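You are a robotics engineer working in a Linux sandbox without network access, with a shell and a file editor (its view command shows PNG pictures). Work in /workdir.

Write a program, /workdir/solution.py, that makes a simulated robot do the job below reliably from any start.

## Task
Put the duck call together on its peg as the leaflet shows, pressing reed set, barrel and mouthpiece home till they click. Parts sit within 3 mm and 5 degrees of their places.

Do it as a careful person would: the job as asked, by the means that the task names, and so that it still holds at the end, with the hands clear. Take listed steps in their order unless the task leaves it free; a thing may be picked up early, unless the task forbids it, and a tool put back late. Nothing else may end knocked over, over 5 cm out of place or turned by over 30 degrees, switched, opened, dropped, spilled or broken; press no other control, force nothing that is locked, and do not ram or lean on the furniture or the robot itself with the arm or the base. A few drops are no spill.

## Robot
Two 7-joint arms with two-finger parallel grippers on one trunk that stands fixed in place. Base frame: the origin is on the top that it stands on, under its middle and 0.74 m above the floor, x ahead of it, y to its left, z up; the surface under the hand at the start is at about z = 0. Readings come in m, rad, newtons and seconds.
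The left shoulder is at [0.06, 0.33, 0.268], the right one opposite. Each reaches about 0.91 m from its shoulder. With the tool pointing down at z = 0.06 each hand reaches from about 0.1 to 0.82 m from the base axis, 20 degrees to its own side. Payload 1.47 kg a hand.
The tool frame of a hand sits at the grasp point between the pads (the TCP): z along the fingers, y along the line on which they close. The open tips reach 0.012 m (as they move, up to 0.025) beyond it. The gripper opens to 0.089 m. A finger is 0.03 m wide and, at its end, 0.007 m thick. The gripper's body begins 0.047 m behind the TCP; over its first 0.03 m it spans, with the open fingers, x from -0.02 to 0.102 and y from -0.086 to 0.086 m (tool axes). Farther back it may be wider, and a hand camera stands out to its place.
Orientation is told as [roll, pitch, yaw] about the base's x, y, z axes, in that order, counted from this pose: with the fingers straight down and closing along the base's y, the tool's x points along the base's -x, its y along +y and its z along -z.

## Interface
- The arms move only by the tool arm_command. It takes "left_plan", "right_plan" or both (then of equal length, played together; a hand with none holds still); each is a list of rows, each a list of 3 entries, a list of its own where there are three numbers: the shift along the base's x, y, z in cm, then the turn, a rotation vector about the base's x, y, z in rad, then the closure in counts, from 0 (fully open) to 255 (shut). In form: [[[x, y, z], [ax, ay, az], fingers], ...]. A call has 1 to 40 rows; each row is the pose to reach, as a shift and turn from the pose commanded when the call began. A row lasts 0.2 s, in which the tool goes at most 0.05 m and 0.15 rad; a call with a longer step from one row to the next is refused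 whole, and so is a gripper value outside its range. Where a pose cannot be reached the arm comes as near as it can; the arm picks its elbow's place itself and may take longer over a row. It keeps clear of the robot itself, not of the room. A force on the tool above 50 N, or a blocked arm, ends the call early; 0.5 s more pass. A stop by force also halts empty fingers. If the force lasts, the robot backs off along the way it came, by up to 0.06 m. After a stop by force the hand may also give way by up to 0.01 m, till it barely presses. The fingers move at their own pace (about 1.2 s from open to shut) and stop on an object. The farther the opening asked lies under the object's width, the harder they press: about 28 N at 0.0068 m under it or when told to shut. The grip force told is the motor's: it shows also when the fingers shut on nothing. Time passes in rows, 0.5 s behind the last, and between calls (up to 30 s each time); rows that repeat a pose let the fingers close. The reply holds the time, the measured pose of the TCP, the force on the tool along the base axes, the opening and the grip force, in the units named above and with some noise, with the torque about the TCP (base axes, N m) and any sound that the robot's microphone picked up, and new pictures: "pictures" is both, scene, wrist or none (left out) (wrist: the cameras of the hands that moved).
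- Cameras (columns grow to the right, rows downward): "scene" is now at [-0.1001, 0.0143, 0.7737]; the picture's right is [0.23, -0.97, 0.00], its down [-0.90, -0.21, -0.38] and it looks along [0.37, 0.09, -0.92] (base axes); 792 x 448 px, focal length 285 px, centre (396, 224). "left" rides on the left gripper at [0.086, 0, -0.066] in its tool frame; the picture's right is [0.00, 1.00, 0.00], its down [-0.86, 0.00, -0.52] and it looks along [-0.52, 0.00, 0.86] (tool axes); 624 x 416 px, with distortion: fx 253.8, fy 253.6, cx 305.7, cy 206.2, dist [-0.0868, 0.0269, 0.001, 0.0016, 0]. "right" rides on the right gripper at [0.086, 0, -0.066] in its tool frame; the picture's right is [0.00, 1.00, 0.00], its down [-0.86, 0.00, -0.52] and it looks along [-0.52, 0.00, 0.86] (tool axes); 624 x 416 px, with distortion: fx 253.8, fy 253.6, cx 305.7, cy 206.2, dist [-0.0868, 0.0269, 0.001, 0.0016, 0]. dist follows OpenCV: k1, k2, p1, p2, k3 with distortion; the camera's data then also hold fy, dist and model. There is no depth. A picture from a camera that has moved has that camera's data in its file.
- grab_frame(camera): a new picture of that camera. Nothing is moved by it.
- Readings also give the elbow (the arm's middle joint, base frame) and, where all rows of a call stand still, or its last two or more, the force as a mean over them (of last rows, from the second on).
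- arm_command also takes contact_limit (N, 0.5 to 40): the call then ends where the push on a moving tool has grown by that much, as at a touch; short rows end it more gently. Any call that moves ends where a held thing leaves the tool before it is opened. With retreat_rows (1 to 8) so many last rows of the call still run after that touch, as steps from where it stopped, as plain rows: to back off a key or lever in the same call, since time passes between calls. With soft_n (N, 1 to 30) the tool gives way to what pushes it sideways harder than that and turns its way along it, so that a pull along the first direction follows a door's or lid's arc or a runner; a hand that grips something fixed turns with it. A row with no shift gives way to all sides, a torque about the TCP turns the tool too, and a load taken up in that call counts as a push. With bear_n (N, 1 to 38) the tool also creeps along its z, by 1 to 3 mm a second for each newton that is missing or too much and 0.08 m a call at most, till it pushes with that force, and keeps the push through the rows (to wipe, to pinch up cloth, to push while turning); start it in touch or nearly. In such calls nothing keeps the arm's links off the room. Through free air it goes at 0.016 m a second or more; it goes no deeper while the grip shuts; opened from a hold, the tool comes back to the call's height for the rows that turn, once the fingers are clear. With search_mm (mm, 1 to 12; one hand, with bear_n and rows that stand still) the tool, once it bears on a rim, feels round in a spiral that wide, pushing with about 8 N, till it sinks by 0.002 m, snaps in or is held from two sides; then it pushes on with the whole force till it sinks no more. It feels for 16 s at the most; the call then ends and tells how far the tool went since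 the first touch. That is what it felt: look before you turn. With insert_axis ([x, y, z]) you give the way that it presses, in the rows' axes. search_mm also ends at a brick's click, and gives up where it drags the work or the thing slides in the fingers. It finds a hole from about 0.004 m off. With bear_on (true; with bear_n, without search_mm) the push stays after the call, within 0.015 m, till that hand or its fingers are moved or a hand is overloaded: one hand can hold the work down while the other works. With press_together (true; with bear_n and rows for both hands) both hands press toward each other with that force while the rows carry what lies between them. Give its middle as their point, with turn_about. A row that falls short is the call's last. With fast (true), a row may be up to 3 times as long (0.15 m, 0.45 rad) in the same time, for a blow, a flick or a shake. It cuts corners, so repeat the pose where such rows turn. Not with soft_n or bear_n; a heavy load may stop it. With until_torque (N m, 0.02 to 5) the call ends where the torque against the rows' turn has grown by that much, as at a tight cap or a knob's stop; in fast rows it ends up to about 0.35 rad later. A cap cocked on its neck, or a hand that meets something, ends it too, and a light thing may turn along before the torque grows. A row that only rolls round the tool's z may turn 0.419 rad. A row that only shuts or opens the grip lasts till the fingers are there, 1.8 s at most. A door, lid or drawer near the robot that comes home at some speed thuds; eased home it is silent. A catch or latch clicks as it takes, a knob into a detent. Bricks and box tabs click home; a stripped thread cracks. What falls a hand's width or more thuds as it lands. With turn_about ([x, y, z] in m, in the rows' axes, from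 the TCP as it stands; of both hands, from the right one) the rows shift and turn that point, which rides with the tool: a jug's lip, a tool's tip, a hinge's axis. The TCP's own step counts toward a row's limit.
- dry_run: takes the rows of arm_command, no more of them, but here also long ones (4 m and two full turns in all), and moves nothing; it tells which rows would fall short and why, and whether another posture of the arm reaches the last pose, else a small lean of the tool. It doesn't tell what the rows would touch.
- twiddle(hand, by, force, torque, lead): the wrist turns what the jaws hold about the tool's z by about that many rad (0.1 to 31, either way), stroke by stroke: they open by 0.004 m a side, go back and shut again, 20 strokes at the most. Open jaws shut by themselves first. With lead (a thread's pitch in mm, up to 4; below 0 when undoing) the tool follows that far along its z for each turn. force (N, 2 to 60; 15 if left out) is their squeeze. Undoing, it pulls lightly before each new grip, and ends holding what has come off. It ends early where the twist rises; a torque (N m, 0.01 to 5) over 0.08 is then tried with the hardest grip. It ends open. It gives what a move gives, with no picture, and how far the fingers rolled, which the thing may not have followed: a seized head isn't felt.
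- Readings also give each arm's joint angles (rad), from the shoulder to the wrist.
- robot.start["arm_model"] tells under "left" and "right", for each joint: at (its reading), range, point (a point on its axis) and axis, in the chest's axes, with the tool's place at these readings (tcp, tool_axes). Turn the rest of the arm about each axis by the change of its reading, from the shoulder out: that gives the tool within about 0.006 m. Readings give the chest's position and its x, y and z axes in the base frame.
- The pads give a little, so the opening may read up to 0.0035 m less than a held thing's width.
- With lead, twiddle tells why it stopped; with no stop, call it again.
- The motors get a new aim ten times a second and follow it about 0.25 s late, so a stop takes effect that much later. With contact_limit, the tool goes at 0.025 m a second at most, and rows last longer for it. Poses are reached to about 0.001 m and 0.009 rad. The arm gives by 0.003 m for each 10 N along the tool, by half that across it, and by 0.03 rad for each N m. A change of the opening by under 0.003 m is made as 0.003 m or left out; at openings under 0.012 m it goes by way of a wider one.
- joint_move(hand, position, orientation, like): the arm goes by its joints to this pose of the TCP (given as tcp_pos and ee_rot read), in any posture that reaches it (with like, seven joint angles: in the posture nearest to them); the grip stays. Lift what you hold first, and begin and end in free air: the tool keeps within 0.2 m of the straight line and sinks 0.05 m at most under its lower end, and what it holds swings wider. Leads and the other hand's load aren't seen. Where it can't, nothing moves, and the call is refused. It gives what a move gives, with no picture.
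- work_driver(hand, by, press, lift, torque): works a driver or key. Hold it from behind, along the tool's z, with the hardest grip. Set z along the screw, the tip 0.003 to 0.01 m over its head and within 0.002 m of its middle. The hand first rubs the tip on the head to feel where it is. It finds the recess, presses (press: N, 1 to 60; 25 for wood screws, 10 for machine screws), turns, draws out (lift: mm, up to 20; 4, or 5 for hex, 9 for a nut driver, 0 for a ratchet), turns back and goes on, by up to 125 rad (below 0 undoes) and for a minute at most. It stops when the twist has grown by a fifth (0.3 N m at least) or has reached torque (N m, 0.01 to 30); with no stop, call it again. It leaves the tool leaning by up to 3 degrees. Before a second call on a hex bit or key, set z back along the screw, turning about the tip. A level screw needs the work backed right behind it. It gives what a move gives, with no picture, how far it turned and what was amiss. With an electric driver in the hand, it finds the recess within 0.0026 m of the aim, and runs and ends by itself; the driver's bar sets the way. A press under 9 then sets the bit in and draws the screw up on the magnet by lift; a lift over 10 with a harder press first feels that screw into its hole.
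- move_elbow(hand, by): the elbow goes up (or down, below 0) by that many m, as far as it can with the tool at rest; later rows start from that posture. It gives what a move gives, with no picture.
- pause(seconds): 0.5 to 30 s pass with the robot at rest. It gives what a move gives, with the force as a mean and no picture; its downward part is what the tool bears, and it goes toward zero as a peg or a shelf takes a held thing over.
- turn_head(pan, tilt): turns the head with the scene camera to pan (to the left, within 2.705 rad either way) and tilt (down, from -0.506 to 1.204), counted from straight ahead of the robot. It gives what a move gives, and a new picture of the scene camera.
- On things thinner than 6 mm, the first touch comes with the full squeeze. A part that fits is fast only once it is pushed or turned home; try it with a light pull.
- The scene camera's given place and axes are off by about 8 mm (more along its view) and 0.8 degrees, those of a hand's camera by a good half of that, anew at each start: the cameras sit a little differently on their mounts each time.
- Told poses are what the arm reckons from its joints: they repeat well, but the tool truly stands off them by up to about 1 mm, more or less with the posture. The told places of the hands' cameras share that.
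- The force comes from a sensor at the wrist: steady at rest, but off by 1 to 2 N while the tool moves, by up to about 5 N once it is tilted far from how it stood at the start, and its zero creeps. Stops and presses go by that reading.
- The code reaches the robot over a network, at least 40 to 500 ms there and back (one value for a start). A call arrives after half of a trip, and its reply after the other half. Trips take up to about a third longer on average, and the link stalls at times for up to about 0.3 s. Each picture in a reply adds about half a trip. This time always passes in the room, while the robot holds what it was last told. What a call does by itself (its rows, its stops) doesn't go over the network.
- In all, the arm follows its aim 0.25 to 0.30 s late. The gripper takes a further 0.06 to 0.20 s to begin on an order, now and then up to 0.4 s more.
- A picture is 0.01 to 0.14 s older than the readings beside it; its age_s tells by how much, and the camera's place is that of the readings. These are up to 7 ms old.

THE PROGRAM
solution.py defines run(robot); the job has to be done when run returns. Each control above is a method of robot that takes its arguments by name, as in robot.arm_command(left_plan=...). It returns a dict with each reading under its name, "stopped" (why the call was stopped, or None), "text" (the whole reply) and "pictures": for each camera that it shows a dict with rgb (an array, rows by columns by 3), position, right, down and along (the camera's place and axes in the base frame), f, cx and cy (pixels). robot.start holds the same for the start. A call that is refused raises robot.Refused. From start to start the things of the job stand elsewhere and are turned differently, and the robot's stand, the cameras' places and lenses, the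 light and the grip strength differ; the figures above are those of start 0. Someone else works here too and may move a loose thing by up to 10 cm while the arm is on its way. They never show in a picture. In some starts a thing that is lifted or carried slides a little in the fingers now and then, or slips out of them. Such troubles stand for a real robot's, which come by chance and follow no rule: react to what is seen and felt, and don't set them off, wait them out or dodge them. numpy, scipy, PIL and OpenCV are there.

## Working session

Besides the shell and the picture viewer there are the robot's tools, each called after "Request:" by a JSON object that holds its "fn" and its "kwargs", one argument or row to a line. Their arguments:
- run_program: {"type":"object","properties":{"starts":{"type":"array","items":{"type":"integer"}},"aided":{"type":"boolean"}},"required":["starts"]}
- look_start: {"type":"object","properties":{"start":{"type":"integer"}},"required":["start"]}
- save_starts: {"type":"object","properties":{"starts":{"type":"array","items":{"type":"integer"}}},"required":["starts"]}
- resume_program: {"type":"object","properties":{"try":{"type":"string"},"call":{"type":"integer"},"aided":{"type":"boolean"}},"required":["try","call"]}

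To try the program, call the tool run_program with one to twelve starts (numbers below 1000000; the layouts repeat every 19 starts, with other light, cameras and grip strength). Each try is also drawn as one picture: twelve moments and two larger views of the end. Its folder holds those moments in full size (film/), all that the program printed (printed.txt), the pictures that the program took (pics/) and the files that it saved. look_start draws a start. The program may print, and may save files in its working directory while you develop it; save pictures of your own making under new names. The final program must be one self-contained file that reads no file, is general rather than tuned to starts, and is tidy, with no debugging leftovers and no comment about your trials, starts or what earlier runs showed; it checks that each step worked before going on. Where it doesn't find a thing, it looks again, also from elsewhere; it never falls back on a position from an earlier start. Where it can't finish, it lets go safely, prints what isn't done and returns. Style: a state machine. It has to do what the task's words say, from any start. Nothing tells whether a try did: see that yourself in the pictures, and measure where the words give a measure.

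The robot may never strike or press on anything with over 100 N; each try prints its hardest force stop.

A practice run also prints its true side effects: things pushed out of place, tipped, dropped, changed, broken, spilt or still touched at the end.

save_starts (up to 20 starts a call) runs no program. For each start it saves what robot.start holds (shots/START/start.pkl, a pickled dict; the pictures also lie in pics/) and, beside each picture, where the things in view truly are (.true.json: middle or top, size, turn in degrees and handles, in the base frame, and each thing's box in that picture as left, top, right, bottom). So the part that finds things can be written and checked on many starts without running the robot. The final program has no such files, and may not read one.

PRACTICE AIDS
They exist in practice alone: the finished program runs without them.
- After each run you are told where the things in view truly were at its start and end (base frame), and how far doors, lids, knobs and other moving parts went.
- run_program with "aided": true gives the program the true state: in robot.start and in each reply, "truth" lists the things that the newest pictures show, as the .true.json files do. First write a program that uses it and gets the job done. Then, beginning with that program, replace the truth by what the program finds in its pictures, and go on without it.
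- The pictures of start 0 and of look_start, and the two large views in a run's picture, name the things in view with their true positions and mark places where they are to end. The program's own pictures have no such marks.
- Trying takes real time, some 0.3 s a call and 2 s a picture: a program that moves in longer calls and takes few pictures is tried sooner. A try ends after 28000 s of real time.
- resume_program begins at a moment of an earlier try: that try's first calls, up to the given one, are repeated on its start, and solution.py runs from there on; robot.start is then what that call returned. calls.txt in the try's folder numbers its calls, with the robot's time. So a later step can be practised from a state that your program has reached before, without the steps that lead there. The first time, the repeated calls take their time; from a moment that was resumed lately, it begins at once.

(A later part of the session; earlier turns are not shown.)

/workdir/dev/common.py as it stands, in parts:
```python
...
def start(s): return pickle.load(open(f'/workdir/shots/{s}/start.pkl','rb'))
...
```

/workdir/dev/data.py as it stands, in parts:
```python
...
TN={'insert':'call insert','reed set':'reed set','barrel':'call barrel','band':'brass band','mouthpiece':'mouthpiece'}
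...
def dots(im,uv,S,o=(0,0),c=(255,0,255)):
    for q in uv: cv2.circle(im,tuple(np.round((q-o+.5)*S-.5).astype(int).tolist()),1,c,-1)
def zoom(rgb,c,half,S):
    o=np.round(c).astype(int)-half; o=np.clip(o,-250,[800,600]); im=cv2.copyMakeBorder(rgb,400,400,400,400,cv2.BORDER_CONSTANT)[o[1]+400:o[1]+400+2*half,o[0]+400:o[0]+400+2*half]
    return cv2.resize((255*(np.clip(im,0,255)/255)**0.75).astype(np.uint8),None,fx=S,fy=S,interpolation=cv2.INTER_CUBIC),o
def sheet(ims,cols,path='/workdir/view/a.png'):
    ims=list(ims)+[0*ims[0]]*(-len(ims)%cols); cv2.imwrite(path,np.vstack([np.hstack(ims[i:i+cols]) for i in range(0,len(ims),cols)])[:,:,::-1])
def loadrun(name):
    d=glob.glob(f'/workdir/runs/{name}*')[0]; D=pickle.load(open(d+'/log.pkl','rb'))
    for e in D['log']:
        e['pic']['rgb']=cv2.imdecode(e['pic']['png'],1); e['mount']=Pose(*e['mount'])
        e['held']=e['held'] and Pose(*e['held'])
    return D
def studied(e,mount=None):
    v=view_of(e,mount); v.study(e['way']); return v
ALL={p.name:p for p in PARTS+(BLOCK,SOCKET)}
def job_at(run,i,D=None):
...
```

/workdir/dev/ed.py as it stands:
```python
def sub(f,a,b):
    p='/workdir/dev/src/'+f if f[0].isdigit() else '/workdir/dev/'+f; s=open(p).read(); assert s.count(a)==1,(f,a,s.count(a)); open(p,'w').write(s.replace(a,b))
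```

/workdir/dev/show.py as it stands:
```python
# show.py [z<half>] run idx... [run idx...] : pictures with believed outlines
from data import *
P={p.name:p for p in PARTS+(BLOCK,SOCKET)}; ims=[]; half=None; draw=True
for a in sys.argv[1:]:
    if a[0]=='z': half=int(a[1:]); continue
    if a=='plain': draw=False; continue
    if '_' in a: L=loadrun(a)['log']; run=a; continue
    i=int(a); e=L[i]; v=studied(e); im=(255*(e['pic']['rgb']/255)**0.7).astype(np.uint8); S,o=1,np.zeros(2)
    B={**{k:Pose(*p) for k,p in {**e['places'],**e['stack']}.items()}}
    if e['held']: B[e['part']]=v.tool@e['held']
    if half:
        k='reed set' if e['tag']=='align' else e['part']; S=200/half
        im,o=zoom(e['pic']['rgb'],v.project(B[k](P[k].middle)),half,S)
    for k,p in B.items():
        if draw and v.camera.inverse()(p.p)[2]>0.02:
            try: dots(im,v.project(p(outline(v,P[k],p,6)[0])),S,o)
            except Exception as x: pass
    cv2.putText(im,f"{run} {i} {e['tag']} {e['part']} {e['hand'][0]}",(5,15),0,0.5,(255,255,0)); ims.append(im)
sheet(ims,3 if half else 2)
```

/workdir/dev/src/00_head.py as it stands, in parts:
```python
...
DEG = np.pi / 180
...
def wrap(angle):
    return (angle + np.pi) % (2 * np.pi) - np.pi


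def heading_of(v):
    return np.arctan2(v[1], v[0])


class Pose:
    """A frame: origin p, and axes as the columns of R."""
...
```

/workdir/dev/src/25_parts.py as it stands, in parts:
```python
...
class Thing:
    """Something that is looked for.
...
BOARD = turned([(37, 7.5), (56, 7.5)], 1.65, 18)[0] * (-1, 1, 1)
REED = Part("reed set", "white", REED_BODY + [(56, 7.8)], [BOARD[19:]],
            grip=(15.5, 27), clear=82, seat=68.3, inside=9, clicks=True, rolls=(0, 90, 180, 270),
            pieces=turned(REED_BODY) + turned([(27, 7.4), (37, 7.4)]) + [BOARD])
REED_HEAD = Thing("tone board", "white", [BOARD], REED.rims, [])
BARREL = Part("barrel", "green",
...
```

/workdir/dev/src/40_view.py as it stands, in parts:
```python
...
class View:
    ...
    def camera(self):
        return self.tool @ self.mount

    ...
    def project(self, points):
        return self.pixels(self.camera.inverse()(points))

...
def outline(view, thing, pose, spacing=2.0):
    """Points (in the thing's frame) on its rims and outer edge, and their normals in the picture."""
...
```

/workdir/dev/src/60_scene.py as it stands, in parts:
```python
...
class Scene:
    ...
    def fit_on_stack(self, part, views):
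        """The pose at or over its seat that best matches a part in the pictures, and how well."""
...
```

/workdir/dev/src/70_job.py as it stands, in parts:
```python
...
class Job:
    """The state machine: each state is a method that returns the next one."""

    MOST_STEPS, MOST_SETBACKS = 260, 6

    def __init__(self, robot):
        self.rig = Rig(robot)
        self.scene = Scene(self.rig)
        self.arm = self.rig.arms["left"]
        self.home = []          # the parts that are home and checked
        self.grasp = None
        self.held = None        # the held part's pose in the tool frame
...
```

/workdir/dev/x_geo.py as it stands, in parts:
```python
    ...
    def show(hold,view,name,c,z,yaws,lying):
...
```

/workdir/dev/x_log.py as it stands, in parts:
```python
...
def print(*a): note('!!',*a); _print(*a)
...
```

View /workdir/view/a.png

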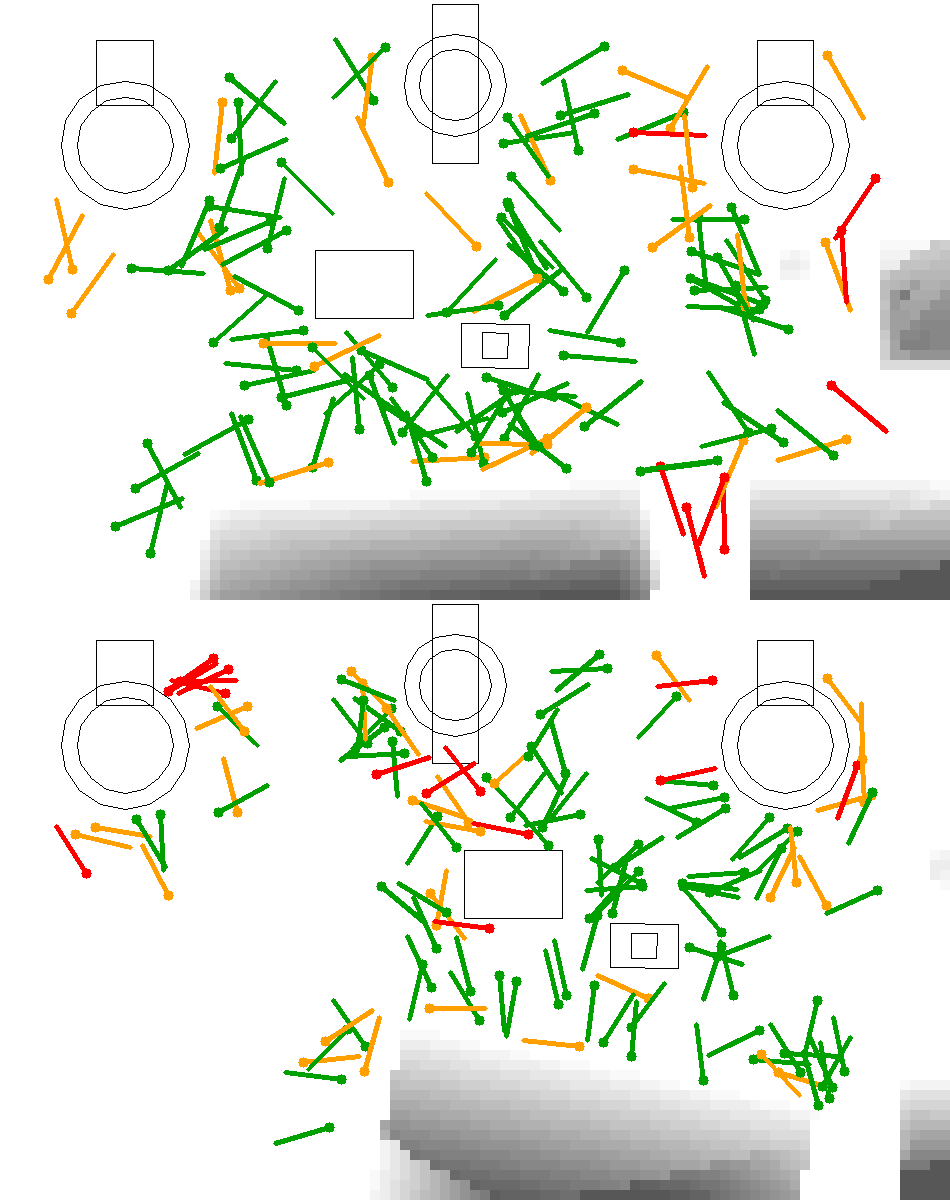

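```bash
cd /workdir && sed -i 's/MOST_STEPS, MOST_SETBACKS = 260, 6/MOST_STEPS, MOST_SETBACKS = 110, 9/' dev/src/70_job.py && sh dev/build.sh dev/x_log.py
```

```text
(no output)
```

Request:
{"fn": "run_program", "kwargs": {
  "starts": [0,4,5,6,7,8],
  "aided": true
}}

```text
start 0: the program ran to its end; ended at 712 s after 471 calls; force stops 0; side effects: none; picture: runs/024_start0/film.png
truly, at the start (base frame, m): call insert middle [0.212, -0.217, 0.032], turned -142.0 degrees; brass band middle [0.068, 0.06, 0.006], turned 17.0 degrees; reed set middle [0.191, 0.151, 0.008], turned 43.0 degrees; call barrel middle [0.224, 0.238, 0.016], turned -121.0 degrees; mouthpiece middle [0.313, 0.252, 0.014], turned 105.0 degrees; leaflet middle [0.506, 0.007, 0.133], turned -107.0 degrees; pump cover middle [0.22, 0.61, 0.139], turned -90.0 degrees; new impeller middle [0.18, 0.44, 0.012], turned -90.0 degrees; leaflet middle [0.489, 0.61, 0.133], turned -90.0 degrees
truly, at the end (base frame, m): call insert middle [0.2, 0.01, 0.05], turned -159.0 degrees; brass band middle [0.199, 0.01, 0.12], turned 19.0 degrees; reed set middle [0.2, 0.01, 0.096], turned -90.0 degrees; call barrel middle [0.2, 0.01, 0.1], turned -18.0 degrees; mouthpiece middle [0.2, 0.01, 0.14], turned 126.0 degrees; pump cover middle [0.22, 0.61, 0.139], turned -90.0 degrees; leaflet middle [0.489, 0.61, 0.133], turned -90.0 degrees; leaflet middle [0.14, -0.761, 0.133], turned 0.0 degrees; scrap tray middle [0.27, 0.81, 0.011], turned -90.0 degrees
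pick: a move was stopped: stopped in row 4 (left hand): the held thing left the tool; the commanded pose is now the measured one
pick: a move was stopped: stopped in row 3 (left hand): the held thing left the tool; the commanded pose is now the measured one
carry: a move was stopped: stopped (right hand): the held thing left the tool; the commanded pose is now the measured one
The duck call is together.

start 4: the program ran to its end; ended at 646 s after 472 calls; force stops 0; side effects: none; picture: runs/024_start4/film.png
truly, at the start (base frame, m): call insert middle [0.081, -0.106, 0.032], turned -109.0 degrees; brass band middle [0.249, -0.319, 0.006], turned 155.0 degrees; reed set middle [0.164, 0.038, 0.008], turned -165.0 degrees; call barrel middle [0.295, -0.063, 0.016], turned 105.0 degrees; mouthpiece middle [0.205, 0.125, 0.014], turned 8.0 degrees; leaflet middle [0.505, -0.022, 0.133], turned -86.0 degrees
truly, at the end (base frame, m): call insert middle [0.2, -0.09, 0.05], turned -16.0 degrees; brass band middle [0.2, -0.09, 0.12], turned 155.0 degrees; call barrel middle [0.2, -0.09, 0.1], turned -138.0 degrees; mouthpiece middle [0.2, -0.09, 0.14], turned -25.0 degrees; pump cover middle [0.22, 0.51, 0.139], turned -90.0 degrees; scrap tray middle [0.27, 0.71, 0.011], turned -90.0 degrees; leaflet middle [0.489, 0.51, 0.133], turned -90.0 degrees; leaflet middle [0.14, -0.861, 0.133], turned 0.0 degrees
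The duck call is together.

start 5: the program ran to its end; ended at 562 s after 415 calls; force stops 0; side effects: none; picture: runs/024_start5/film.png
truly, at the start (base frame, m): call insert middle [0.289, 0.029, 0.032], turned 110.0 degrees; brass band middle [0.357, -0.131, 0.006], turned -74.0 degrees; reed set middle [0.222, -0.12, 0.008], turned -70.0 degrees; call barrel middle [0.093, -0.104, 0.016], turned 151.0 degrees; mouthpiece middle [0.274, 0.195, 0.014], turned -79.0 degrees; leaflet middle [0.528, -0.138, 0.133], turned -91.0 degrees
truly, at the end (base frame, m): call insert middle [0.249, -0.04, 0.05], turned 145.0 degrees; brass band middle [0.249, -0.04, 0.12], turned -61.0 degrees; reed set middle [0.249, -0.04, 0.096], turned -92.0 degrees; call barrel middle [0.249, -0.04, 0.1], turned 106.0 degrees; mouthpiece middle [0.249, -0.04, 0.14], turned -114.0 degrees; pump cover middle [0.27, 0.56, 0.139], turned -90.0 degrees; leaflet middle [0.19, -0.811, 0.133], turned 0.0 degrees; scrap tray middle [0.32, 0.76, 0.011], turned -90.0 degrees; leaflet middle [0.539, 0.56, 0.133], turned -90.0 degrees
pick: a move was stopped: stopped in row 4 (left hand): the held thing left the tool; the commanded pose is now the measured one
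The duck call is together.

start 6: the program ran to its end; ended at 938 s after 672 calls; force stops 0; side effects: none; picture: runs/024_start6/film.png
truly, at the start (base frame, m): call insert middle [0.161, 0.129, 0.032], turned 133.0 degrees; brass band middle [0.215, -0.111, 0.006], turned 164.0 degrees; reed set middle [0.058, 0.088, 0.008], turned 156.0 degrees; call barrel middle [0.271, 0.252, 0.016], turned -89.0 degrees; mouthpiece middle [0.118, 0.017, 0.014], turned 110.0 degrees; leaflet middle [0.458, -0.018, 0.133], turned -78.0 degrees; pump cover middle [0.22, 0.61, 0.139], turned -90.0 degrees; new impeller middle [0.18, 0.44, 0.012], turned -90.0 degrees; leaflet middle [0.489, 0.61, 0.133], turned -90.0 degrees
truly, at the end (base frame, m): call insert middle [0.2, 0.01, 0.05], turned -1.0 degrees; brass band middle [0.2, 0.011, 0.12], turned 165.0 degrees; call barrel middle [0.2, 0.01, 0.1], turned -152.0 degrees; mouthpiece middle [0.2, 0.011, 0.141], turned 102.0 degrees; pump cover middle [0.22, 0.61, 0.139], turned -90.0 degrees; leaflet middle [0.489, 0.61, 0.133], turned -90.0 degrees; leaflet middle [0.14, -0.761, 0.133], turned 0.0 degrees; scrap tray middle [0.27, 0.81, 0.011], turned -90.0 degrees
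carry: a move was stopped: stopped (right hand): the held thing left the tool; the commanded pose is now the measured one
Not done: the reed set is not turned as on the leaflet

start 7: the program ran to its end; ended at 552 s after 427 calls; force stops 0; side effects: none; picture: runs/024_start7/film.png
truly, at the start (base frame, m): call insert middle [0.152, -0.013, 0.032], turned 42.0 degrees; brass band middle [0.069, -0.077, 0.006], turned -145.0 degrees; reed set middle [0.294, -0.123, 0.008], turned -128.0 degrees; call barrel middle [0.379, -0.072, 0.016], turned -144.0 degrees; mouthpiece middle [0.193, -0.149, 0.014], turned -16.0 degrees; leaflet middle [0.558, -0.064, 0.133], turned -84.0 degrees
truly, at the end (base frame, m): call insert middle [0.249, -0.04, 0.05], turned 104.0 degrees; brass band middle [0.249, -0.041, 0.12], turned -142.0 degrees; call barrel middle [0.25, -0.04, 0.1], turned 57.0 degrees; mouthpiece middle [0.25, -0.04, 0.14], turned 11.0 degrees; pump cover middle [0.27, 0.56, 0.139], turned -90.0 degrees; leaflet middle [0.19, -0.811, 0.133], turned 0.0 degrees; scrap tray middle [0.32, 0.76, 0.011], turned -90.0 degrees; leaflet middle [0.539, 0.56, 0.133], turned -90.0 degrees
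The duck call is together.

start 8: the program ran to its end; ended at 671 s after 477 calls; force stops 0; side effects: none; picture: runs/024_start8/film.png
truly, at the start (base frame, m): call insert middle [0.23, -0.2, 0.032], turned 112.0 degrees; brass band middle [0.079, -0.099, 0.006], turned -151.0 degrees; reed set middle [0.172, -0.087, 0.008], turned 47.0 degrees; call barrel middle [0.157, 0.086, 0.016], turned 50.0 degrees; mouthpiece middle [0.317, 0.001, 0.014], turned -19.0 degrees; leaflet middle [0.553, 0.04, 0.133], turned -87.0 degrees
truly, at the end (base frame, m): call insert middle [0.25, -0.04, 0.05], turned 54.0 degrees; brass band middle [0.249, -0.041, 0.12], turned -121.0 degrees; call barrel middle [0.25, -0.04, 0.1], turned 59.0 degrees; mouthpiece middle [0.249, -0.04, 0.14], turned -42.0 degrees; pump cover middle [0.27, 0.56, 0.139], turned -90.0 degrees; leaflet middle [0.19, -0.811, 0.133], turned 0.0 degrees; scrap tray middle [0.32, 0.76, 0.011], turned -90.0 degrees; leaflet middle [0.539, 0.56, 0.133], turned -90.0 degrees
Not done: the reed set is not turned as on the leaflet
```

```bash
cd /workdir && python3 dev/brief.py 024 | cut -c1-900
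```

```text
024_start0
  inse: g(0, 1)/51 pickL <STOP arm_command stopped in row 4 (left hand): the held thing left the> <!! pick: a move was stopped: stopped in row 4 (left hand): the held th> recover g(65, 1)/51 pickL <STOP arm_command stopped in row 3 (left hand): the held thing left the> <!! pick: a move was stopped: stopped in row 3 (left hand): the held th> recover g(65, 1)/51 pickL #22 d[0.8 -0.6 1.1] 0deg w 30.0 fit_on #23 on[-0. -0.2 -0.7]t2.5 s0.7 e[0.4 -2.5 -1.3]
  reed: g(80, 1)/38 pickR <STOP joint_move stopped (right hand): the held thing left the tool; th> <!! carry: a move was stopped: stopped (right hand): the held thing lef> recover g(80, 1)/38 pickR #32 d[-0.7 1.1 2.] 3deg w 15.5 fit_on *snap #33 on[0. 0. 0.5]t0.7 s0.33 e[0.2 -0.6 0.8] #34 on[-0. 0.2 -0.7]t1.0 s0.27 e[0.6 -0.2 -0.4] #35 on[-0.3 -0. -0.3]t1.3 s0.3 e[0.2 -0.3 0.] align #36 on[-0.2 0.4 -0.6]t0.6 s0.58 e[0.3 -0.2 -0.3] align #37 on[0.2 0.1 0.2]t0.4 s0.58 e[-0.2 0.3 0.5]
  barr: g(90, 1)/54 pickR #41 d[-0.9 -0.7 -0.2] 2deg w 33.5 fit_on *snap #42 on[0.6 -0.3 2.6]t2.0 s0.8 e[0. 0.1 2.6] #43 on[0.4 -0.5 1.1]t2.3 s0.79 e[0.1 0.1 1.1]
  band: g(12, -1)/57 pickR #47 d[-0.1 -0.9 0.2] 0deg w 34.5 fit_on #48 on[-0.1 0.5 -0.5]t0.5 s0.81 e[-0.8 -0.4 -0.5]
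  mout: g(0, 1)/54 pickR #52 d[-0.5 0.2 0.3] 0deg w 33.5 fit_on *snap #53 on[0.2 1.1 0.3]t0.6 s0.78 e[-0.3 0.1 0.3]
  : leave <!! The duck call is together.>
024_start4
  inse: g(0, 1)/51 pickL #13 d[0.5 -0.2 0.3] 0deg w 29.6 fit_on #14 on[0.3 0.4 -1.3]t1.8 s0.75 e[-0.9 -0.9 -1.8]
  reed: g(80, -1)/38 pickR #18 d[0.7 0.6 1.4] 5deg w 15.6 fit_on *snap #19 on[0.7 -0.1 -0.6]t0.8 s0.76 e[0.4 -0.9 -0.3] align #20 on[0.3 -0.1 -0.1]t0.7 s0.65 e[-0. -0.6 0.2] align #21 on[0.3 0.1 -0.1]t0.8 s0.59 e[0.1 -0.3 0.2] align #22 on[0.3 0.1 2.1]t0.8 s0.56 e[0.1 -0.3 2.4]
  barr: g(90, 1)/54 pickR #26 d[0.6 -0.3 0.] 1deg w 33.5 fit_on *snap #27 on[0.9 -0.6 3.3]t2.4 s0.76 e[-1.2 0. 3.3] #28 on[0.8 -0.5 0.7]t0.2 s0.7 e[0.3 0.1 0.7]
  band: g(0, 1)/57 pickL #32 d[-0.1 -0.8 -0.2] 0deg w 32.8 fit_on #33 on[-0.3 -0.2 -0.4]t1.0 s0.8 e[-0.1 -0.8 -0.4]
  mout: g(0, 1)/54 pickR #37 d[0.9 -0.4 0.9] 0deg w 32.0 fit_on *snap #38 on[0.5 1.3 1.4]t0.9 s0.89 e[-0.1 1.1 1.4]
  : leave <!! The duck call is together.>
024_start5
  inse: g(0, 1)/51 pickL #13 d[-0.3 0.3 0.9] 0deg w 29.7 fit_on #14 on[0.4 0.2 -0.5]t0.5 s0.7 e[-0.2 -0.4 -1.]
  reed: g(90, 1)/24 pickR #18 d[-0.2 0. 1.2] 0deg w 15.2 fit_on *snap #19 on[0.5 0. -0.9]t0.7 s0.4 e[0.3 -0.2 -0.6] #20 on[0.5 -0.6 0.1]t0.8 s0.42 e[0.2 -1. 0.4] #21 on[0.3 -0.6 -0.1]t0.9 s0.45 e[0.2 -0.9 0.2] align #22 on[0.2 -0. -0.1]t0.5 s0.62 e[-0.1 -0.3 0.2] align #23 on[0.2 0.1 2.1]t0.5 s0.53 e[-0.1 -0.1 2.4]
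  barr: g(80, -1)/54 pickL #27 d[-0.6 -0.1 0.4] 1deg w 33.7 fit_on *snap #28 on[-0.4 -1.2 2.]t0.1 s0.78 e[-0.9 -1.5 2.]
  band: g(0, 1)/57 pickL <STOP arm_command stopped in row 4 (left hand): the held thing left the> <!! pick: a move was stopped: stopped in row 4 (left hand): the held th> recover g(0, 1)/57 pickL #36 d[-0.5 -0.4 0.3] 0deg w 32.8 fit_on #37 on[0.7 -0.1 -1.]t1.1 s0.71 e[0.3 -0.4 -1.]
  mout: g(0, 1)/54 pickR #41 d[0.3 -0.1 0.4] 0deg w 33.7 fit_on *snap #42 on[0.5 -0.7 1.2]t0.9 s0.82 e[0.9 -0.8 1.2]
  : leave <!! The duck call is together.>
024_start6
  inse: g(0, 1)/51 pickR #13 d[0.6 -0.7 0.3] 0deg w 29.1 fit_on #14 on[-0.1 0.9 -2.1]t2.3 s0.72 e[-0.1 -0.8 -2.7]
  reed: g(90, -1)/38 pickR set_down g(80, 1)/38 pickR <STOP joint_move stopped (right hand): the held thing left the tool; th> <!! carry: a move was stopped: stopped (right hand): the held thing lef> recover g(80, 1)/38 pickR #27 d[0.5 -0.1 -0.7] 0deg w 15.7 fit_on *snap #28 on[0.1 -0.1 -0.7]t0.3 s0.46 e[-0.1 0.4 -0.4] #29 on[0.5 0.2 -0.8]t0.2 s0.41 e[0.1 0.6 -0.5] #30 on[0.1 -0. -0.4]t0.1 s0.39 e[-0.3 0.4 -0.1] align #31 on[0.1 -0.1 0.4]t0.5 s0.59 e[-0.1 0.2 0.7] align #32 on[0.1 -0. 0.1]t0.2 s0.61 e[-0.2 -0.6 0.4] align #33 on[0.4 0.2 3.7]t1.1 s0.59 e[0.5 -0.1 4.] align #34 on[0.1 0. 0.]t0.2 s0.59 e[-0.2 0.4 0.3] align #35 on[0.4 0.1 4.1]t1.0 s0.62 e[0.5 0.6 4.4] align #36 on[0.3 0.1 1.5]t0.6 s0.61 e[0.2 0.6 1.8]
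  barr: g(80, -1)/54 pickR #40 d[-0.3 0.6 0.5] 0deg w 33.6 fit_on *snap #41 on[0.5 0. 3.5]t1.6 s0.78 e[1.1 0.8 2.4] #42 on[0.6 0.3 1.2]t0.4 s0.76 e[0.3 0.5 0.2]
  band: g(0, 1)/57 pickL #46 d[-0.6 -0.3 0.4] 0deg w 33.9 fit_on #47 on[-0.3 -2.4 12.]t5.8 s0.34 e[-0.1 -1.5 -2.] #48 on[0.4 -0.9 13.6]t7.9 s0.36 e[0.4 -0. -0.5] #49 on[0.6 -0.5 14.1]t10.5 s0.48 e[0.4 0.2 0.] press g(24, 1)/57 pickL #53 d[0.2 -0.2 -0.1] 2deg w 33.9 fit_on #54 on[0.2 -0.8 -0.1]t1.1 s0.78 e[-0.2 -0.5 -0.1]
  mout: g(36, -1)/40 pickR #58 d[-0.4 -1.5 -0.6] 1deg w 33.6 fit_on *snap #59 on[0.1 2.2 1.6]t2.8 s0.87 e[-0. 1.2 0.6]
  : leave <!! Not done: the reed set is not turned as on the leaflet>
024_start7
  inse: g(0, 1)/51 pickL #13 d[-0.5 -0.9 0.2] 1deg w 28.3 fit_on #14 on[0.8 0.4 -1.1]t1.5 s0.79 e[-0. -1.4 -1.6]
  reed: g(80, 1)/38 pickR #18 d[0.7 -0.2 -1.1] 0deg w 15.6 fit_on *snap #19 on[0.4 0. 0.]t0.6 s0.29 e[0.3 0.1 0.3] #20 on[0.4 -0.1 -0.3]t0.9 s0.34 e[0.3 0.1 0.] #21 on[0.2 -0.1 -0.4]t1.1 s0.38 e[0.2 0.1 -0.1] align #22 on[0.2 -0.1 5.1]t0.5 s0.55 e[0.1 -0.3 5.4] align #23 on[0.2 0.2 3.]t0.6 s0.51 e[0. 0.2 3.3] align #24 on[0.3 0. 4.7]t0.7 s0.5 e[0.3 -0.2 5.]
  barr: g(75, -1)/54 pickR #28 d[0.7 -0.3 0.3] 0deg w 34.1 fit_on *snap #29 on[0. 0.9 0.7]t0.7 s0.74 e[0.6 0.3 -0.3]
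  band: g(0, 1)/57 pickL g(0, 1)/57 pickL #36 d[-0.3 0.7 -0.3] 0deg w 32.8 fit_on #37 on[-0.7 -0.2 -0.7]t0.5 s0.79 e[-0.1 0.7 -1.7]
  mout: g(0, 1)/54 pickL #41 d[0.6 -0.2 0.3] 0deg w 32.5 fit_on *snap #42 on[0.5 -1.8 0.6]t0.9 s0.8 e[0.4 -2. 0.6]
  : leave <!! The duck call is together.>
024_start8
  inse: g(0, 1)/51 pickL #13 d[0.5 -0.6 0.4] 0deg w 29.9 fit_on #14 on[0.2 1.3 0.]t0.4 s0.71 e[0.5 0.6 -0.5]
  reed: g(80, -1)/38 pickL #18 d[0.4 0.3 -0.1] 0deg w 15.6 fit_on *snap #19 on[0.2 0.3 -0.1]t0.4 s0.72 e[-0.2 0.7 0.2] align #20 on[0.2 0. -0.3]t0.4 s0.65 e[-0.3 0.4 0.] align #21 on[0.3 0.1 -0.]t0.7 s0.57 e[-0. -0.4 0.3] align #22 on[0.4 0.1 1.8]t1.1 s0.6 e[0.3 -0.3 2.1] align #23 on[0.4 0.4 3.9]t1.5 s0.61 e[0.2 -0.6 4.2] align #24 on[0.1 0.2 -0.1]t0.7 s0.56 e[0.6 -0.1 0.2] align #25 on[0.4 0.4 3.9]t1.4 s0.59 e[0.2 -0.7 4.2]
  barr: g(65, -1)/54 pickR #29 d[0.2 -0.5 -0.4] 0deg w 34.1 fit_on *snap #30 on[0.1 1.1 2.3]t0.2 s0.76 e[0.4 0.5 1.3]
  band: g(0, 1)/57 pickL #34 d[-0.6 0.7 0.2] 0deg w 33.7 fit_on #35 on[0.3 -0.1 -0.6]t0.6 s0.83 e[-1.4 0.2 -1.6]
  mout: g(0, 1)/54 pickL #39 d[0.3 0.5 0.7] 0deg w 32.8 fit_on *snap #40 on[1.1 0. 0.6]t0.4 s0.86 e[1.5 -0.5 0.6]
  : leave <!! Not done: the reed set is not turned as on the leaflet>
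```

```bash
cd /workdir/dev && for s in 4 6 7 8; do awk '/\] align/{a=1} /\] (seek|check)/{a=0} a&&/on stack/' ../runs/024_start$s/full.txt | sed -E 's/.*yaw (\S+) .*\], (\S+), .*/\1 (true \2)/' | tr '\n' ' '; echo; done; cat > t26.py <<'EOF'
from data import *
ims=[]
for run,i in (('024_start0',33),('024_start0',34),('024_start7',19),('024_start6',33),('024_start6',34),('024_start8',23),('024_start8',24),('024_start7',22)):
    D=loadrun(run); e=D['log'][i]; J=job_at(run,12,D); v=studied(e); J.scene.stack={ALL[k]:Pose(*p) for k,p in e['stack'].items()}
    P,s=J.scene.fit_on_stack(REED,[v]); c=v.project(P(REED_HEAD.middle))
    im,o=zoom(e['pic']['rgb'],c,25,6); ims.append(im.copy()); 
    im=zoom(np.dstack([v.colours['white']*200]*3),c,25,6)[0]; dots(im,v.project(P(outline(v,REED_HEAD,P,1)[0])),6,o); ims.append(im)
sheet(ims,4)
EOF
python3 t26.py
```

```text
91.0 (true -180.0) 177.4 (true -90.0) 179.2 (true -88.0) 
-32.2 (true 58.0) 177.3 (true -90.0) -173.1 (true -87.0) 174.5 (true -95.0) -174.9 (true -88.0) 175.9 (true -94.0) 
122.2 (true -150.0) 176.8 (true -92.0) 179.2 (true -89.0) 
-88.6 (true 2.0) -178.1 (true -89.0) 176.6 (true -91.0) -174.1 (true -88.0) 176.1 (true -94.0) -177.6 (true -89.0) 
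```

View /workdir/view/a.png

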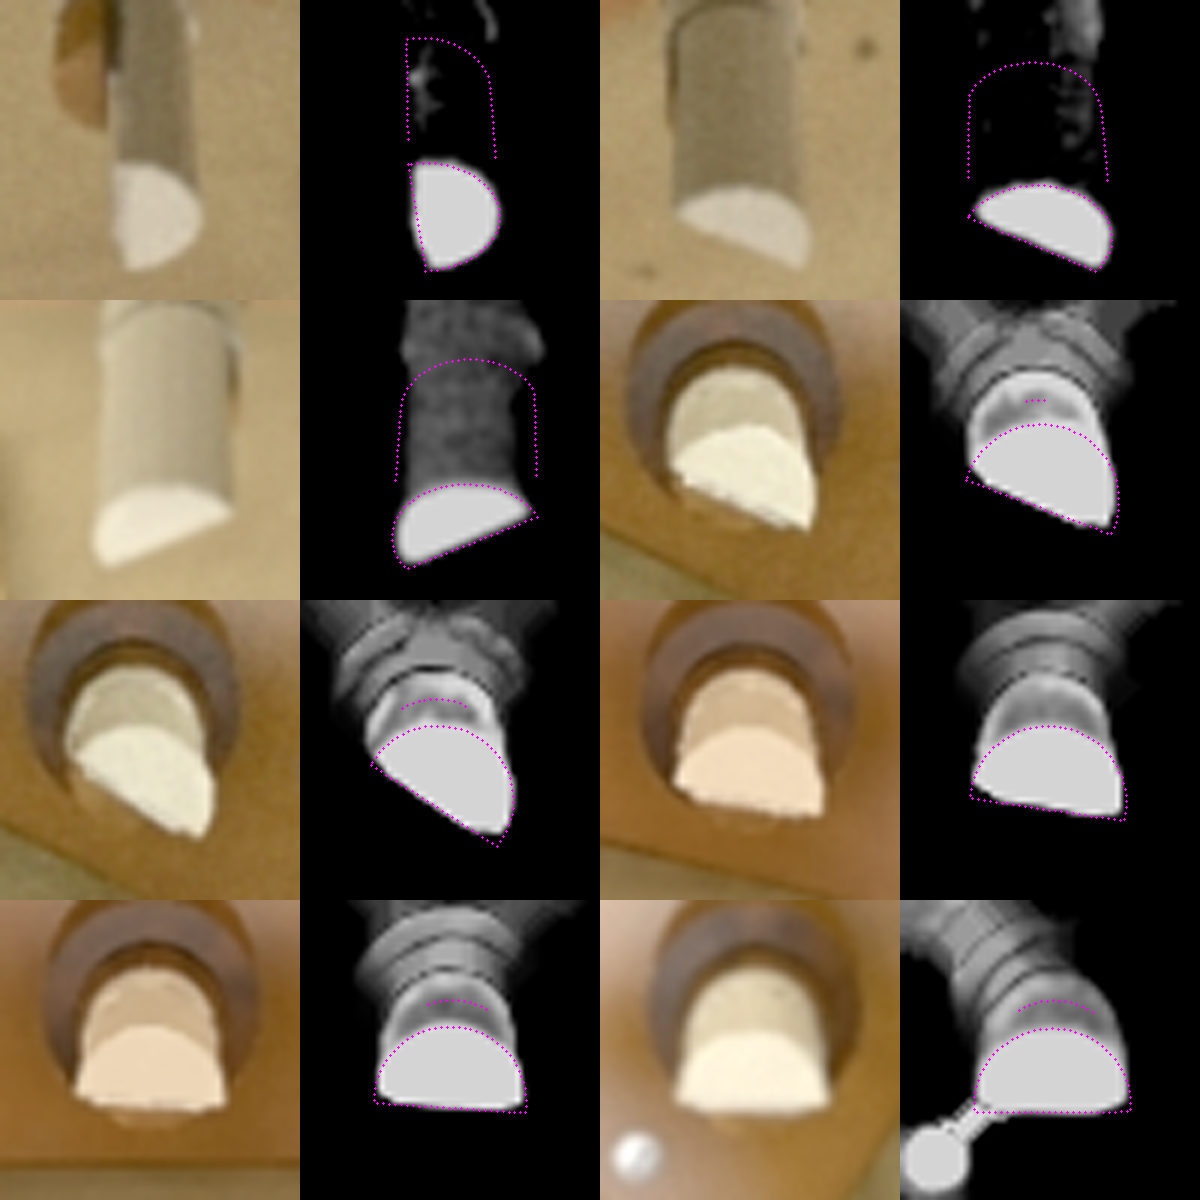

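```bash
cd /workdir/dev && python3 - <<'EOF'
from ed import sub
sub('25_parts.py','REED_HEAD = Thing("tone board", "white", [BOARD], REED.rims, [])','REED_HEAD = Thing("end of the tone board", "white", [BOARD[19:]], [], [])')
EOF
cat > t24.py <<'EOF'
from data import *
for run in ['021_start1','022_start2','022_start3','022_start4']+[f'024_start{s}' for s in (0,4,5,6,7,8)]:
    D=loadrun(run); J=job_at(run,12,D); out=[]
    for i,e in enumerate(D['log']):
        if not(e['tag']=='align' or e['tag']=='check' and e['part']=='reed set'): continue
        part=REED; J.scene.stack={ALL[k]:Pose(*p) for k,p in e['stack'].items()}; v=studied(e)
        P,s=J.scene.fit_on_stack(part,[v]); t=[t for t in e['truth'] if t['name']==TN[part.name]][0]; ty=(t['yaw']-90)*DEG
        out.append(f"{e['tag'][0]}{wrap(heading_of(v.camera.axis)-ty)/DEG:.0f} s{s:.2f} z{(P.p[2]-REED.seat)*1e3:.0f} e{wrap(heading_of(P.R[:,0])-ty)/DEG:+.1f}")
    print(run,' | '.join(out))
EOF
python3 t24.py
```

```text
021_start1 c-26 s0.53 z-1 e+0.3 | a63 s0.62 z-0 e-0.5 | a-2 s0.61 z0 e-1.2
022_start2 c-145 s0.50 z-1 e+0.4
022_start3 c-130 s0.48 z0 e+2.2 | a-9 s0.60 z-1 e-0.8 | a-0 s0.62 z-0 e+0.1
022_start4 c155 s0.54 z-1 e-0.8 | a-116 s0.66 z1 e+1.0 | a-177 s0.71 z-1 e-0.7 | a149 s0.73 z3 e+10.2 | a160 s0.66 z3 e-1.6
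024_start0 c90 s0.85 z0 e+3.7 | c30 s0.82 z-1 e+1.1 | c-30 s0.71 z-2 e+0.7 | a29 s0.72 z-0 e+2.9 | a31 s0.60 z0 e+1.0
024_start4 c150 s0.45 z-1 e+5.5 | a20 s0.63 z-0 e+2.3 | a-16 s0.60 z-0 e-1.1 | a-33 s0.63 z0 e-1.7
024_start5 c-29 s0.63 z-1 e-0.7 | c31 s0.56 z-2 e+0.2 | c91 s0.64 z-1 e-0.6 | a3 s0.61 z-0 e+1.3 | a1 s0.61 z0 e+0.0
024_start6 c62 s0.71 z-1 e+0.5 | c3 s0.72 z-1 e-1.7 | c-58 s0.58 z1 e-10.7 | a30 s0.69 z0 e-0.2 | a30 s0.61 z0 e-2.7 | a27 s0.60 z-1 e+1.8 | a35 s0.64 z0 e+1.4 | a28 s0.59 z-0 e+2.0 | a34 s0.62 z2 e+0.1
024_start7 c-30 s0.69 z0 e+0.0 | c30 s0.56 z-1 e+2.4 | c90 s0.64 z-1 e+2.1 | a1 s0.59 z3 e+1.0 | a1 s0.65 z1 e-0.7 | a-2 s0.62 z1 e-0.8
024_start8 c179 s0.53 z-0 e-0.1 | a-29 s0.62 z-0 e-0.6 | a-13 s0.62 z-0 e-0.7 | a3 s0.66 z-0 e-1.9 | a16 s0.64 z-0 e+2.5 | a5 s0.65 z2 e-0.2 | a15 s0.60 z-0 e+0.8
```

```bash
cd /workdir && f(){ awk "/fit_on $2/,/check/" runs/$1/full.txt | sed 's/nudge//; s/  */ /g; s/\[ /[/g; s/ \]/]/g' | cut -c1-80; }; f 024_start6 band; f 024_start4 band;  f 024_start4 reed | head -12; f 024_start6 mouth; cd dev; python3 show.py z90 024_start6 46 47 49 024_start4 17 18 024_start0 32
```

```text
[675s cpu37] fit_on band left
 [0. 0. 0.] at [-0.3 0.2 25.5] F [-0.5 0.1 -0.8]
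 [0. 0. 0.] at [0.3 -0.4 19.6] F [0.1 -0.4 0.3]
 [0.1 -0.1 -0.8] at [0.4 -0.6 19.5] F [-0.2 -0.2 2.5]
 [0. -0. -0.8] at [0.4 -0.6 19.5] F [-0.2 -0.3 2.5]
 [0. -0.1 -0.8] at [0.7 -0.8 19.3] F [-0.4 -0.1 4.2]
 [0. -0. -0.] at [0.7 -0.8 19.3] F [-0.4 -0.1 4.1]
 [0. -0. -0.] at [0.7 -0.8 19.3] F [-0.4 -0.2 4.1]
 [0. 0. 0.] at [-1.4 -1.1 25.] F [-0.2 0.2 -0.3]
 [0. 0. 0.] at [-1.2 -1.6 22.4] F [-0.4 -0.1 -0.1]
 [-0. -0. -0.8] at [-1.1 -1.7 22.3] F [-0.1 0.1 2.2]
 [0. -0. -0.8] at [-1.1 -1.6 22.3] F [-0.2 0.1 2.3]
 [0. -0. -0.8] at [-0.7 -1.8 21.7] F [-0.2 0. 3.2]
 [0. -0. -0.] at [-0.7 -1.8 21.7] F [-0.3 0. 3.]
 [-0. -0. -0.8] at [-0.8 -1.3 21.2] F [-0.4 -0.2 3.3]
 [-0. -0.1 -0.] at [-0.8 -1.5 21.2] F [-0.2 -0.3 3.]
 [0. -0.1 -0.8] at [-1.9 -1.2 18.6] F [0.1 -0.4 0.6]
 [0. -0.1 -0.8] at [-1.5 -2.3 18.5] F [0.4 -0.3 1.9]
 [0.1 -0.1 -0.8] at [-1.3 -2.4 18.4] F [0.3 -0.1 2.6]
 [0.1 -0. -0.8] at [-1.6 -1.3 15.9] F [-0.1 -0.2 -0.2]
 [0. 0. 0.] at [-1.1 -2.3 13.9] F [-0.2 -0.3 -0.4]
 [0. -0.1 -0.8] at [-1.1 -2.3 13.9] F [-0.2 -0.3 -0.5]
 [0. 0. 0.] at [-1.1 -2.1 13.6] F [-0.3 -0.6 -0.2]
 [-0. -0.1 -0.8] at [-1.1 -2.2 13.6] F [-0.3 0. 2.4]
 [-0. -0. -0.8] at [-1.1 -2.2 13.6] F [-0.3 0. 2.5]
 [-0. -0. -0.8] at [-1. -2.4 13.6] F [-0.6 0.1 4.1]
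 [-0.1 -0. -0.] at [-1. -2.3 13.6] F [-0.6 0.1 4.2]
 [-0. -0. 0.8] at [-1. -2.3 13.6] F [-0.6 0.2 4.1]
 [-0. 0. 0.8] at [-1.1 -2.1 13.6] F [-0.3 -0.4 2.5]
 [-0. -0.1 0.5] at [-1.1 -2.1 13.6] F [-0.4 -0.4 0.4]
[732s cpu37] check band left
[783s cpu41] fit_on band left
 [0. 0. 0.] at [0.4 0.2 25.] F [-0.1 0. -0.1]
 [0. 0. 0.] at [0.5 -0.3 19.1] F [-0.2 -0.1 0.2]
 [-0. -0. -0.8] at [0.5 -0.6 19.1] F [0.1 0.1 2.4]
 [0. 0. -0.8] at [0.3 0. 19.1] F [0.2 -0.6 2.5]
 [0. -0.1 -0.8] at [0.3 -0.5 18.7] F [-0.1 0. 3.7]
 [0. 0. -0.] at [0.2 -0.5 18.6] F [-0.4 -0.1 3.6]
 [-0. -0. -0.] at [0.2 -0.5 18.6] F [-0.4 0. 3.5]
 [0. 0. 0.] at [-1.3 -0.7 25.3] F [-0.3 0.1 -0.6]
 [0. 0. 0.] at [-1.5 -1. 17.4] F [0. 0.1 0.3]
 [0. 0. -0.8] at [-1.5 -1.3 17.3] F [0.4 0.2 2.5]
 [0.1 0. -0.8] at [-1.5 -0.9 16.4] F [0.2 0. 0.2]
 [0.1 -0. -0.8] at [-1.4 -1.1 16.3] F [0.7 0.2 2.4]
 [0.1 0. -0.8] at [-1.2 -1.7 16.] F [0.7 0.5 4.3]
 [0.1 0.1 -0.] at [-1.3 -1.7 16.] F [0.7 0.3 4.3]
 [0.1 0. -0.] at [-0.8 -1.2 15.8] F [0.1 -0.2 4.2]
 [0.1 -0. -0.] at [-0.5 -0.4 13.8] F [0.1 -0.1 -0.2]
 [0. 0. 0.] at [-0.3 -1. 11.5] F [0. 0.2 -0.2]
 [0. 0. -0.8] at [-0.9 -0.2 11.5] F [0.2 -0.3 2.5]
 [0.1 -0.1 -0.8] at [-1. -0.4 11.3] F [0.3 -0.2 2.8]
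 [0.1 -0. -0.8] at [-1. -0.9 10.8] F [0.2 0.2 3.9]
 [0.1 0. -0.] at [-1. -0.9 10.7] F [0.2 0.1 3.8]
 [0.1 0. -0.] at [-0.6 -0.8 10.6] F [-0.7 -0.1 3.1]
 [-0. -0. 0.7] at [-0.5 -0.8 10.6] F [-0.7 0.1 2.9]
 [-0. 0. 0.6] at [-0.6 -0.8 10.6] F [-0.2 -0.2 0.6]
[836s cpu41] check band left
[519s cpu29] fit_on band left
 [0. 0. 0.] at [-0.1 -0.2 25.2] F [-0.2 0.6 -0.3]
 [0. 0. 0.] at [-0.1 -0. 19.2] F [-0.2 0.4 0.4]
 [0. -0. -0.8] at [0. -0.1 19.2] F [-0.2 0.6 2.5]
 [0. 0. -0.8] at [0. -0.1 19.2] F [0. 0.5 2.4]
 [0. -0. -0.8] at [-0.3 0.2 16.9] F [-0.2 0.2 -0.4]
 [0. 0. 0.] at [0.2 -0.2 0.1] F [-0.6 0.6 0.3]
 [-0.1 0. -0.8] at [-0.6 -0. 0.2] F [1. 0.4 2.7]
 [0.2 -0. -0.8] at [-0.4 -0.1 0.1] F [0.8 0.7 2.5]
 [0.1 0. -0.8] at [-0.1 -0.3 0.1] F [0.3 1.5 4.6]
 [0.1 0.1 -0.] at [-0.2 -0.3 0.] F [0.2 1.3 4.6]
 [0. 0.1 0.9] at [-0.2 0.3 0.1] F [0. -0.4 2.6]
 [0. -0.1 0.5] at [-0.2 -0. 0.1] F [0.1 0. 2.8]
 [0. -0.1 0.6] at [-0.2 -0. 0.1] F [-0.3 0.1 0.8]
[552s cpu29] check band left
[201s cpu22] fit_on reed set right
 [0. 0. 0.] at [0.1 -0.1 17.] F [0.2 0.7 0.3]
 [0. 0. 0.] at [0.1 0. 15.4] F [0.3 0.8 0.9]
 [0. 0. -0.8] at [0.1 0.1 15.4] F [0. 0.8 4.1]
 [-0. 0. -0.] at [0.2 0.1 15.4] F [0. 0.9 4.1]
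 [-0. 0. -0.] at [0.2 0.1 15.4] F [0. 0.8 4.]
 [0. 0. 0.] at [-0. -1.5 16.4] F [0.4 0.8 0.2]
 [0. 0. 0.] at [-0.2 -1.7 15.3] F [0.4 0.7 0.7]
 [0. -0. -0.8] at [-0.2 -1.6 15.2] F [0.3 1. 4.1]
 [-0. 0. -0.] at [-0.2 -1.6 15.2] F [0.4 0.8 3.9]
 [0. 0. -0.] at [-0.2 -1.6 15.2] F [0.2 0.9 4.1]
 [0. 0. 0.] at [0.1 1.6 17.1] F [0.2 0.9 0.1]
[886s cpu42] fit_on mouthpiece right
 [0. 0. 0.] at [0.1 -0.2 13.2] F [0.9 1.3 -0.5]
 [0. 0. 0.] at [-0.1 0.1 8.] F [1. 1. 0.3]
 [0. -0. -0.8] at [0. 0.3 7.6] F [1. 0.8 2.3]
 [0. -0.1 -0.8] at [0. 0.3 7.6] F [0.9 0.8 2.2]
 [0. -0.1 -0.8] at [-0.5 0.5 6.9] F [1.5 0.8 3.9]
 [0.1 -0.1 -0.] at [-0.5 0.5 6.9] F [1.5 0.8 3.9]
 [0.1 -0.1 -0.] at [-0.1 0. 6.8] F [1.1 1.3 2.7]
 [0. 0. -0.8] at [0.1 0.5 6.7] F [0.8 0.5 4.9]
 [-0. -0.1 -0.] at [0.1 0.5 6.7] F [0.8 0.7 4.9]
 [-0. -0.1 -0.8] at [-0.1 0.3 6.3] F [1.3 1. 6.8]
 [0.1 -0. -0.8] at [0.4 0.5 6.2] F [0.6 1. 7.3]
 [-0. -0. -0.8] at [0.3 0.4 5.9] F [1.1 0.9 8.7]
 [0. -0.1 -0.8] at [0.1 0.6 5.2] F [1.3 0.8 8.]
 [0.1 -0.1 -0.8] at [0.1 0.6 4.8] F [1.2 0.6 9.3]
 [0. -0.1 -0.8] at [0.1 0.8 4.2] F [1.1 0.2 11.1]
 [0. -0.1 -0.8] at [0.3 0.4 4.] F [0.9 0.9 11.3]
 [0. -0.1 -0.8] at [0.3 0.8 3.6] F [0.9 -0.2 13.6]
 heard snap
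 [0. -0.2 -0.8] at [0.5 -0.1 0.6] F [0.7 1.5 7.3]
 [-0. 0. 1.4] at [0.3 -0.2 0.6] F [1.4 1.8 4.6]
 [0.1 0.1 0.9] at [0.6 -0.4 0.6] F [0.6 2.1 2.4]
 [-0. 0.1 0.5] at [0.6 -0.4 0.6] F [0.7 1.9 2.6]
 [-0. 0.1 0.6] at [0.6 -0.3 0.6] F [0.8 1.5 0.]
[928s cpu43] check mouthpiece right
```

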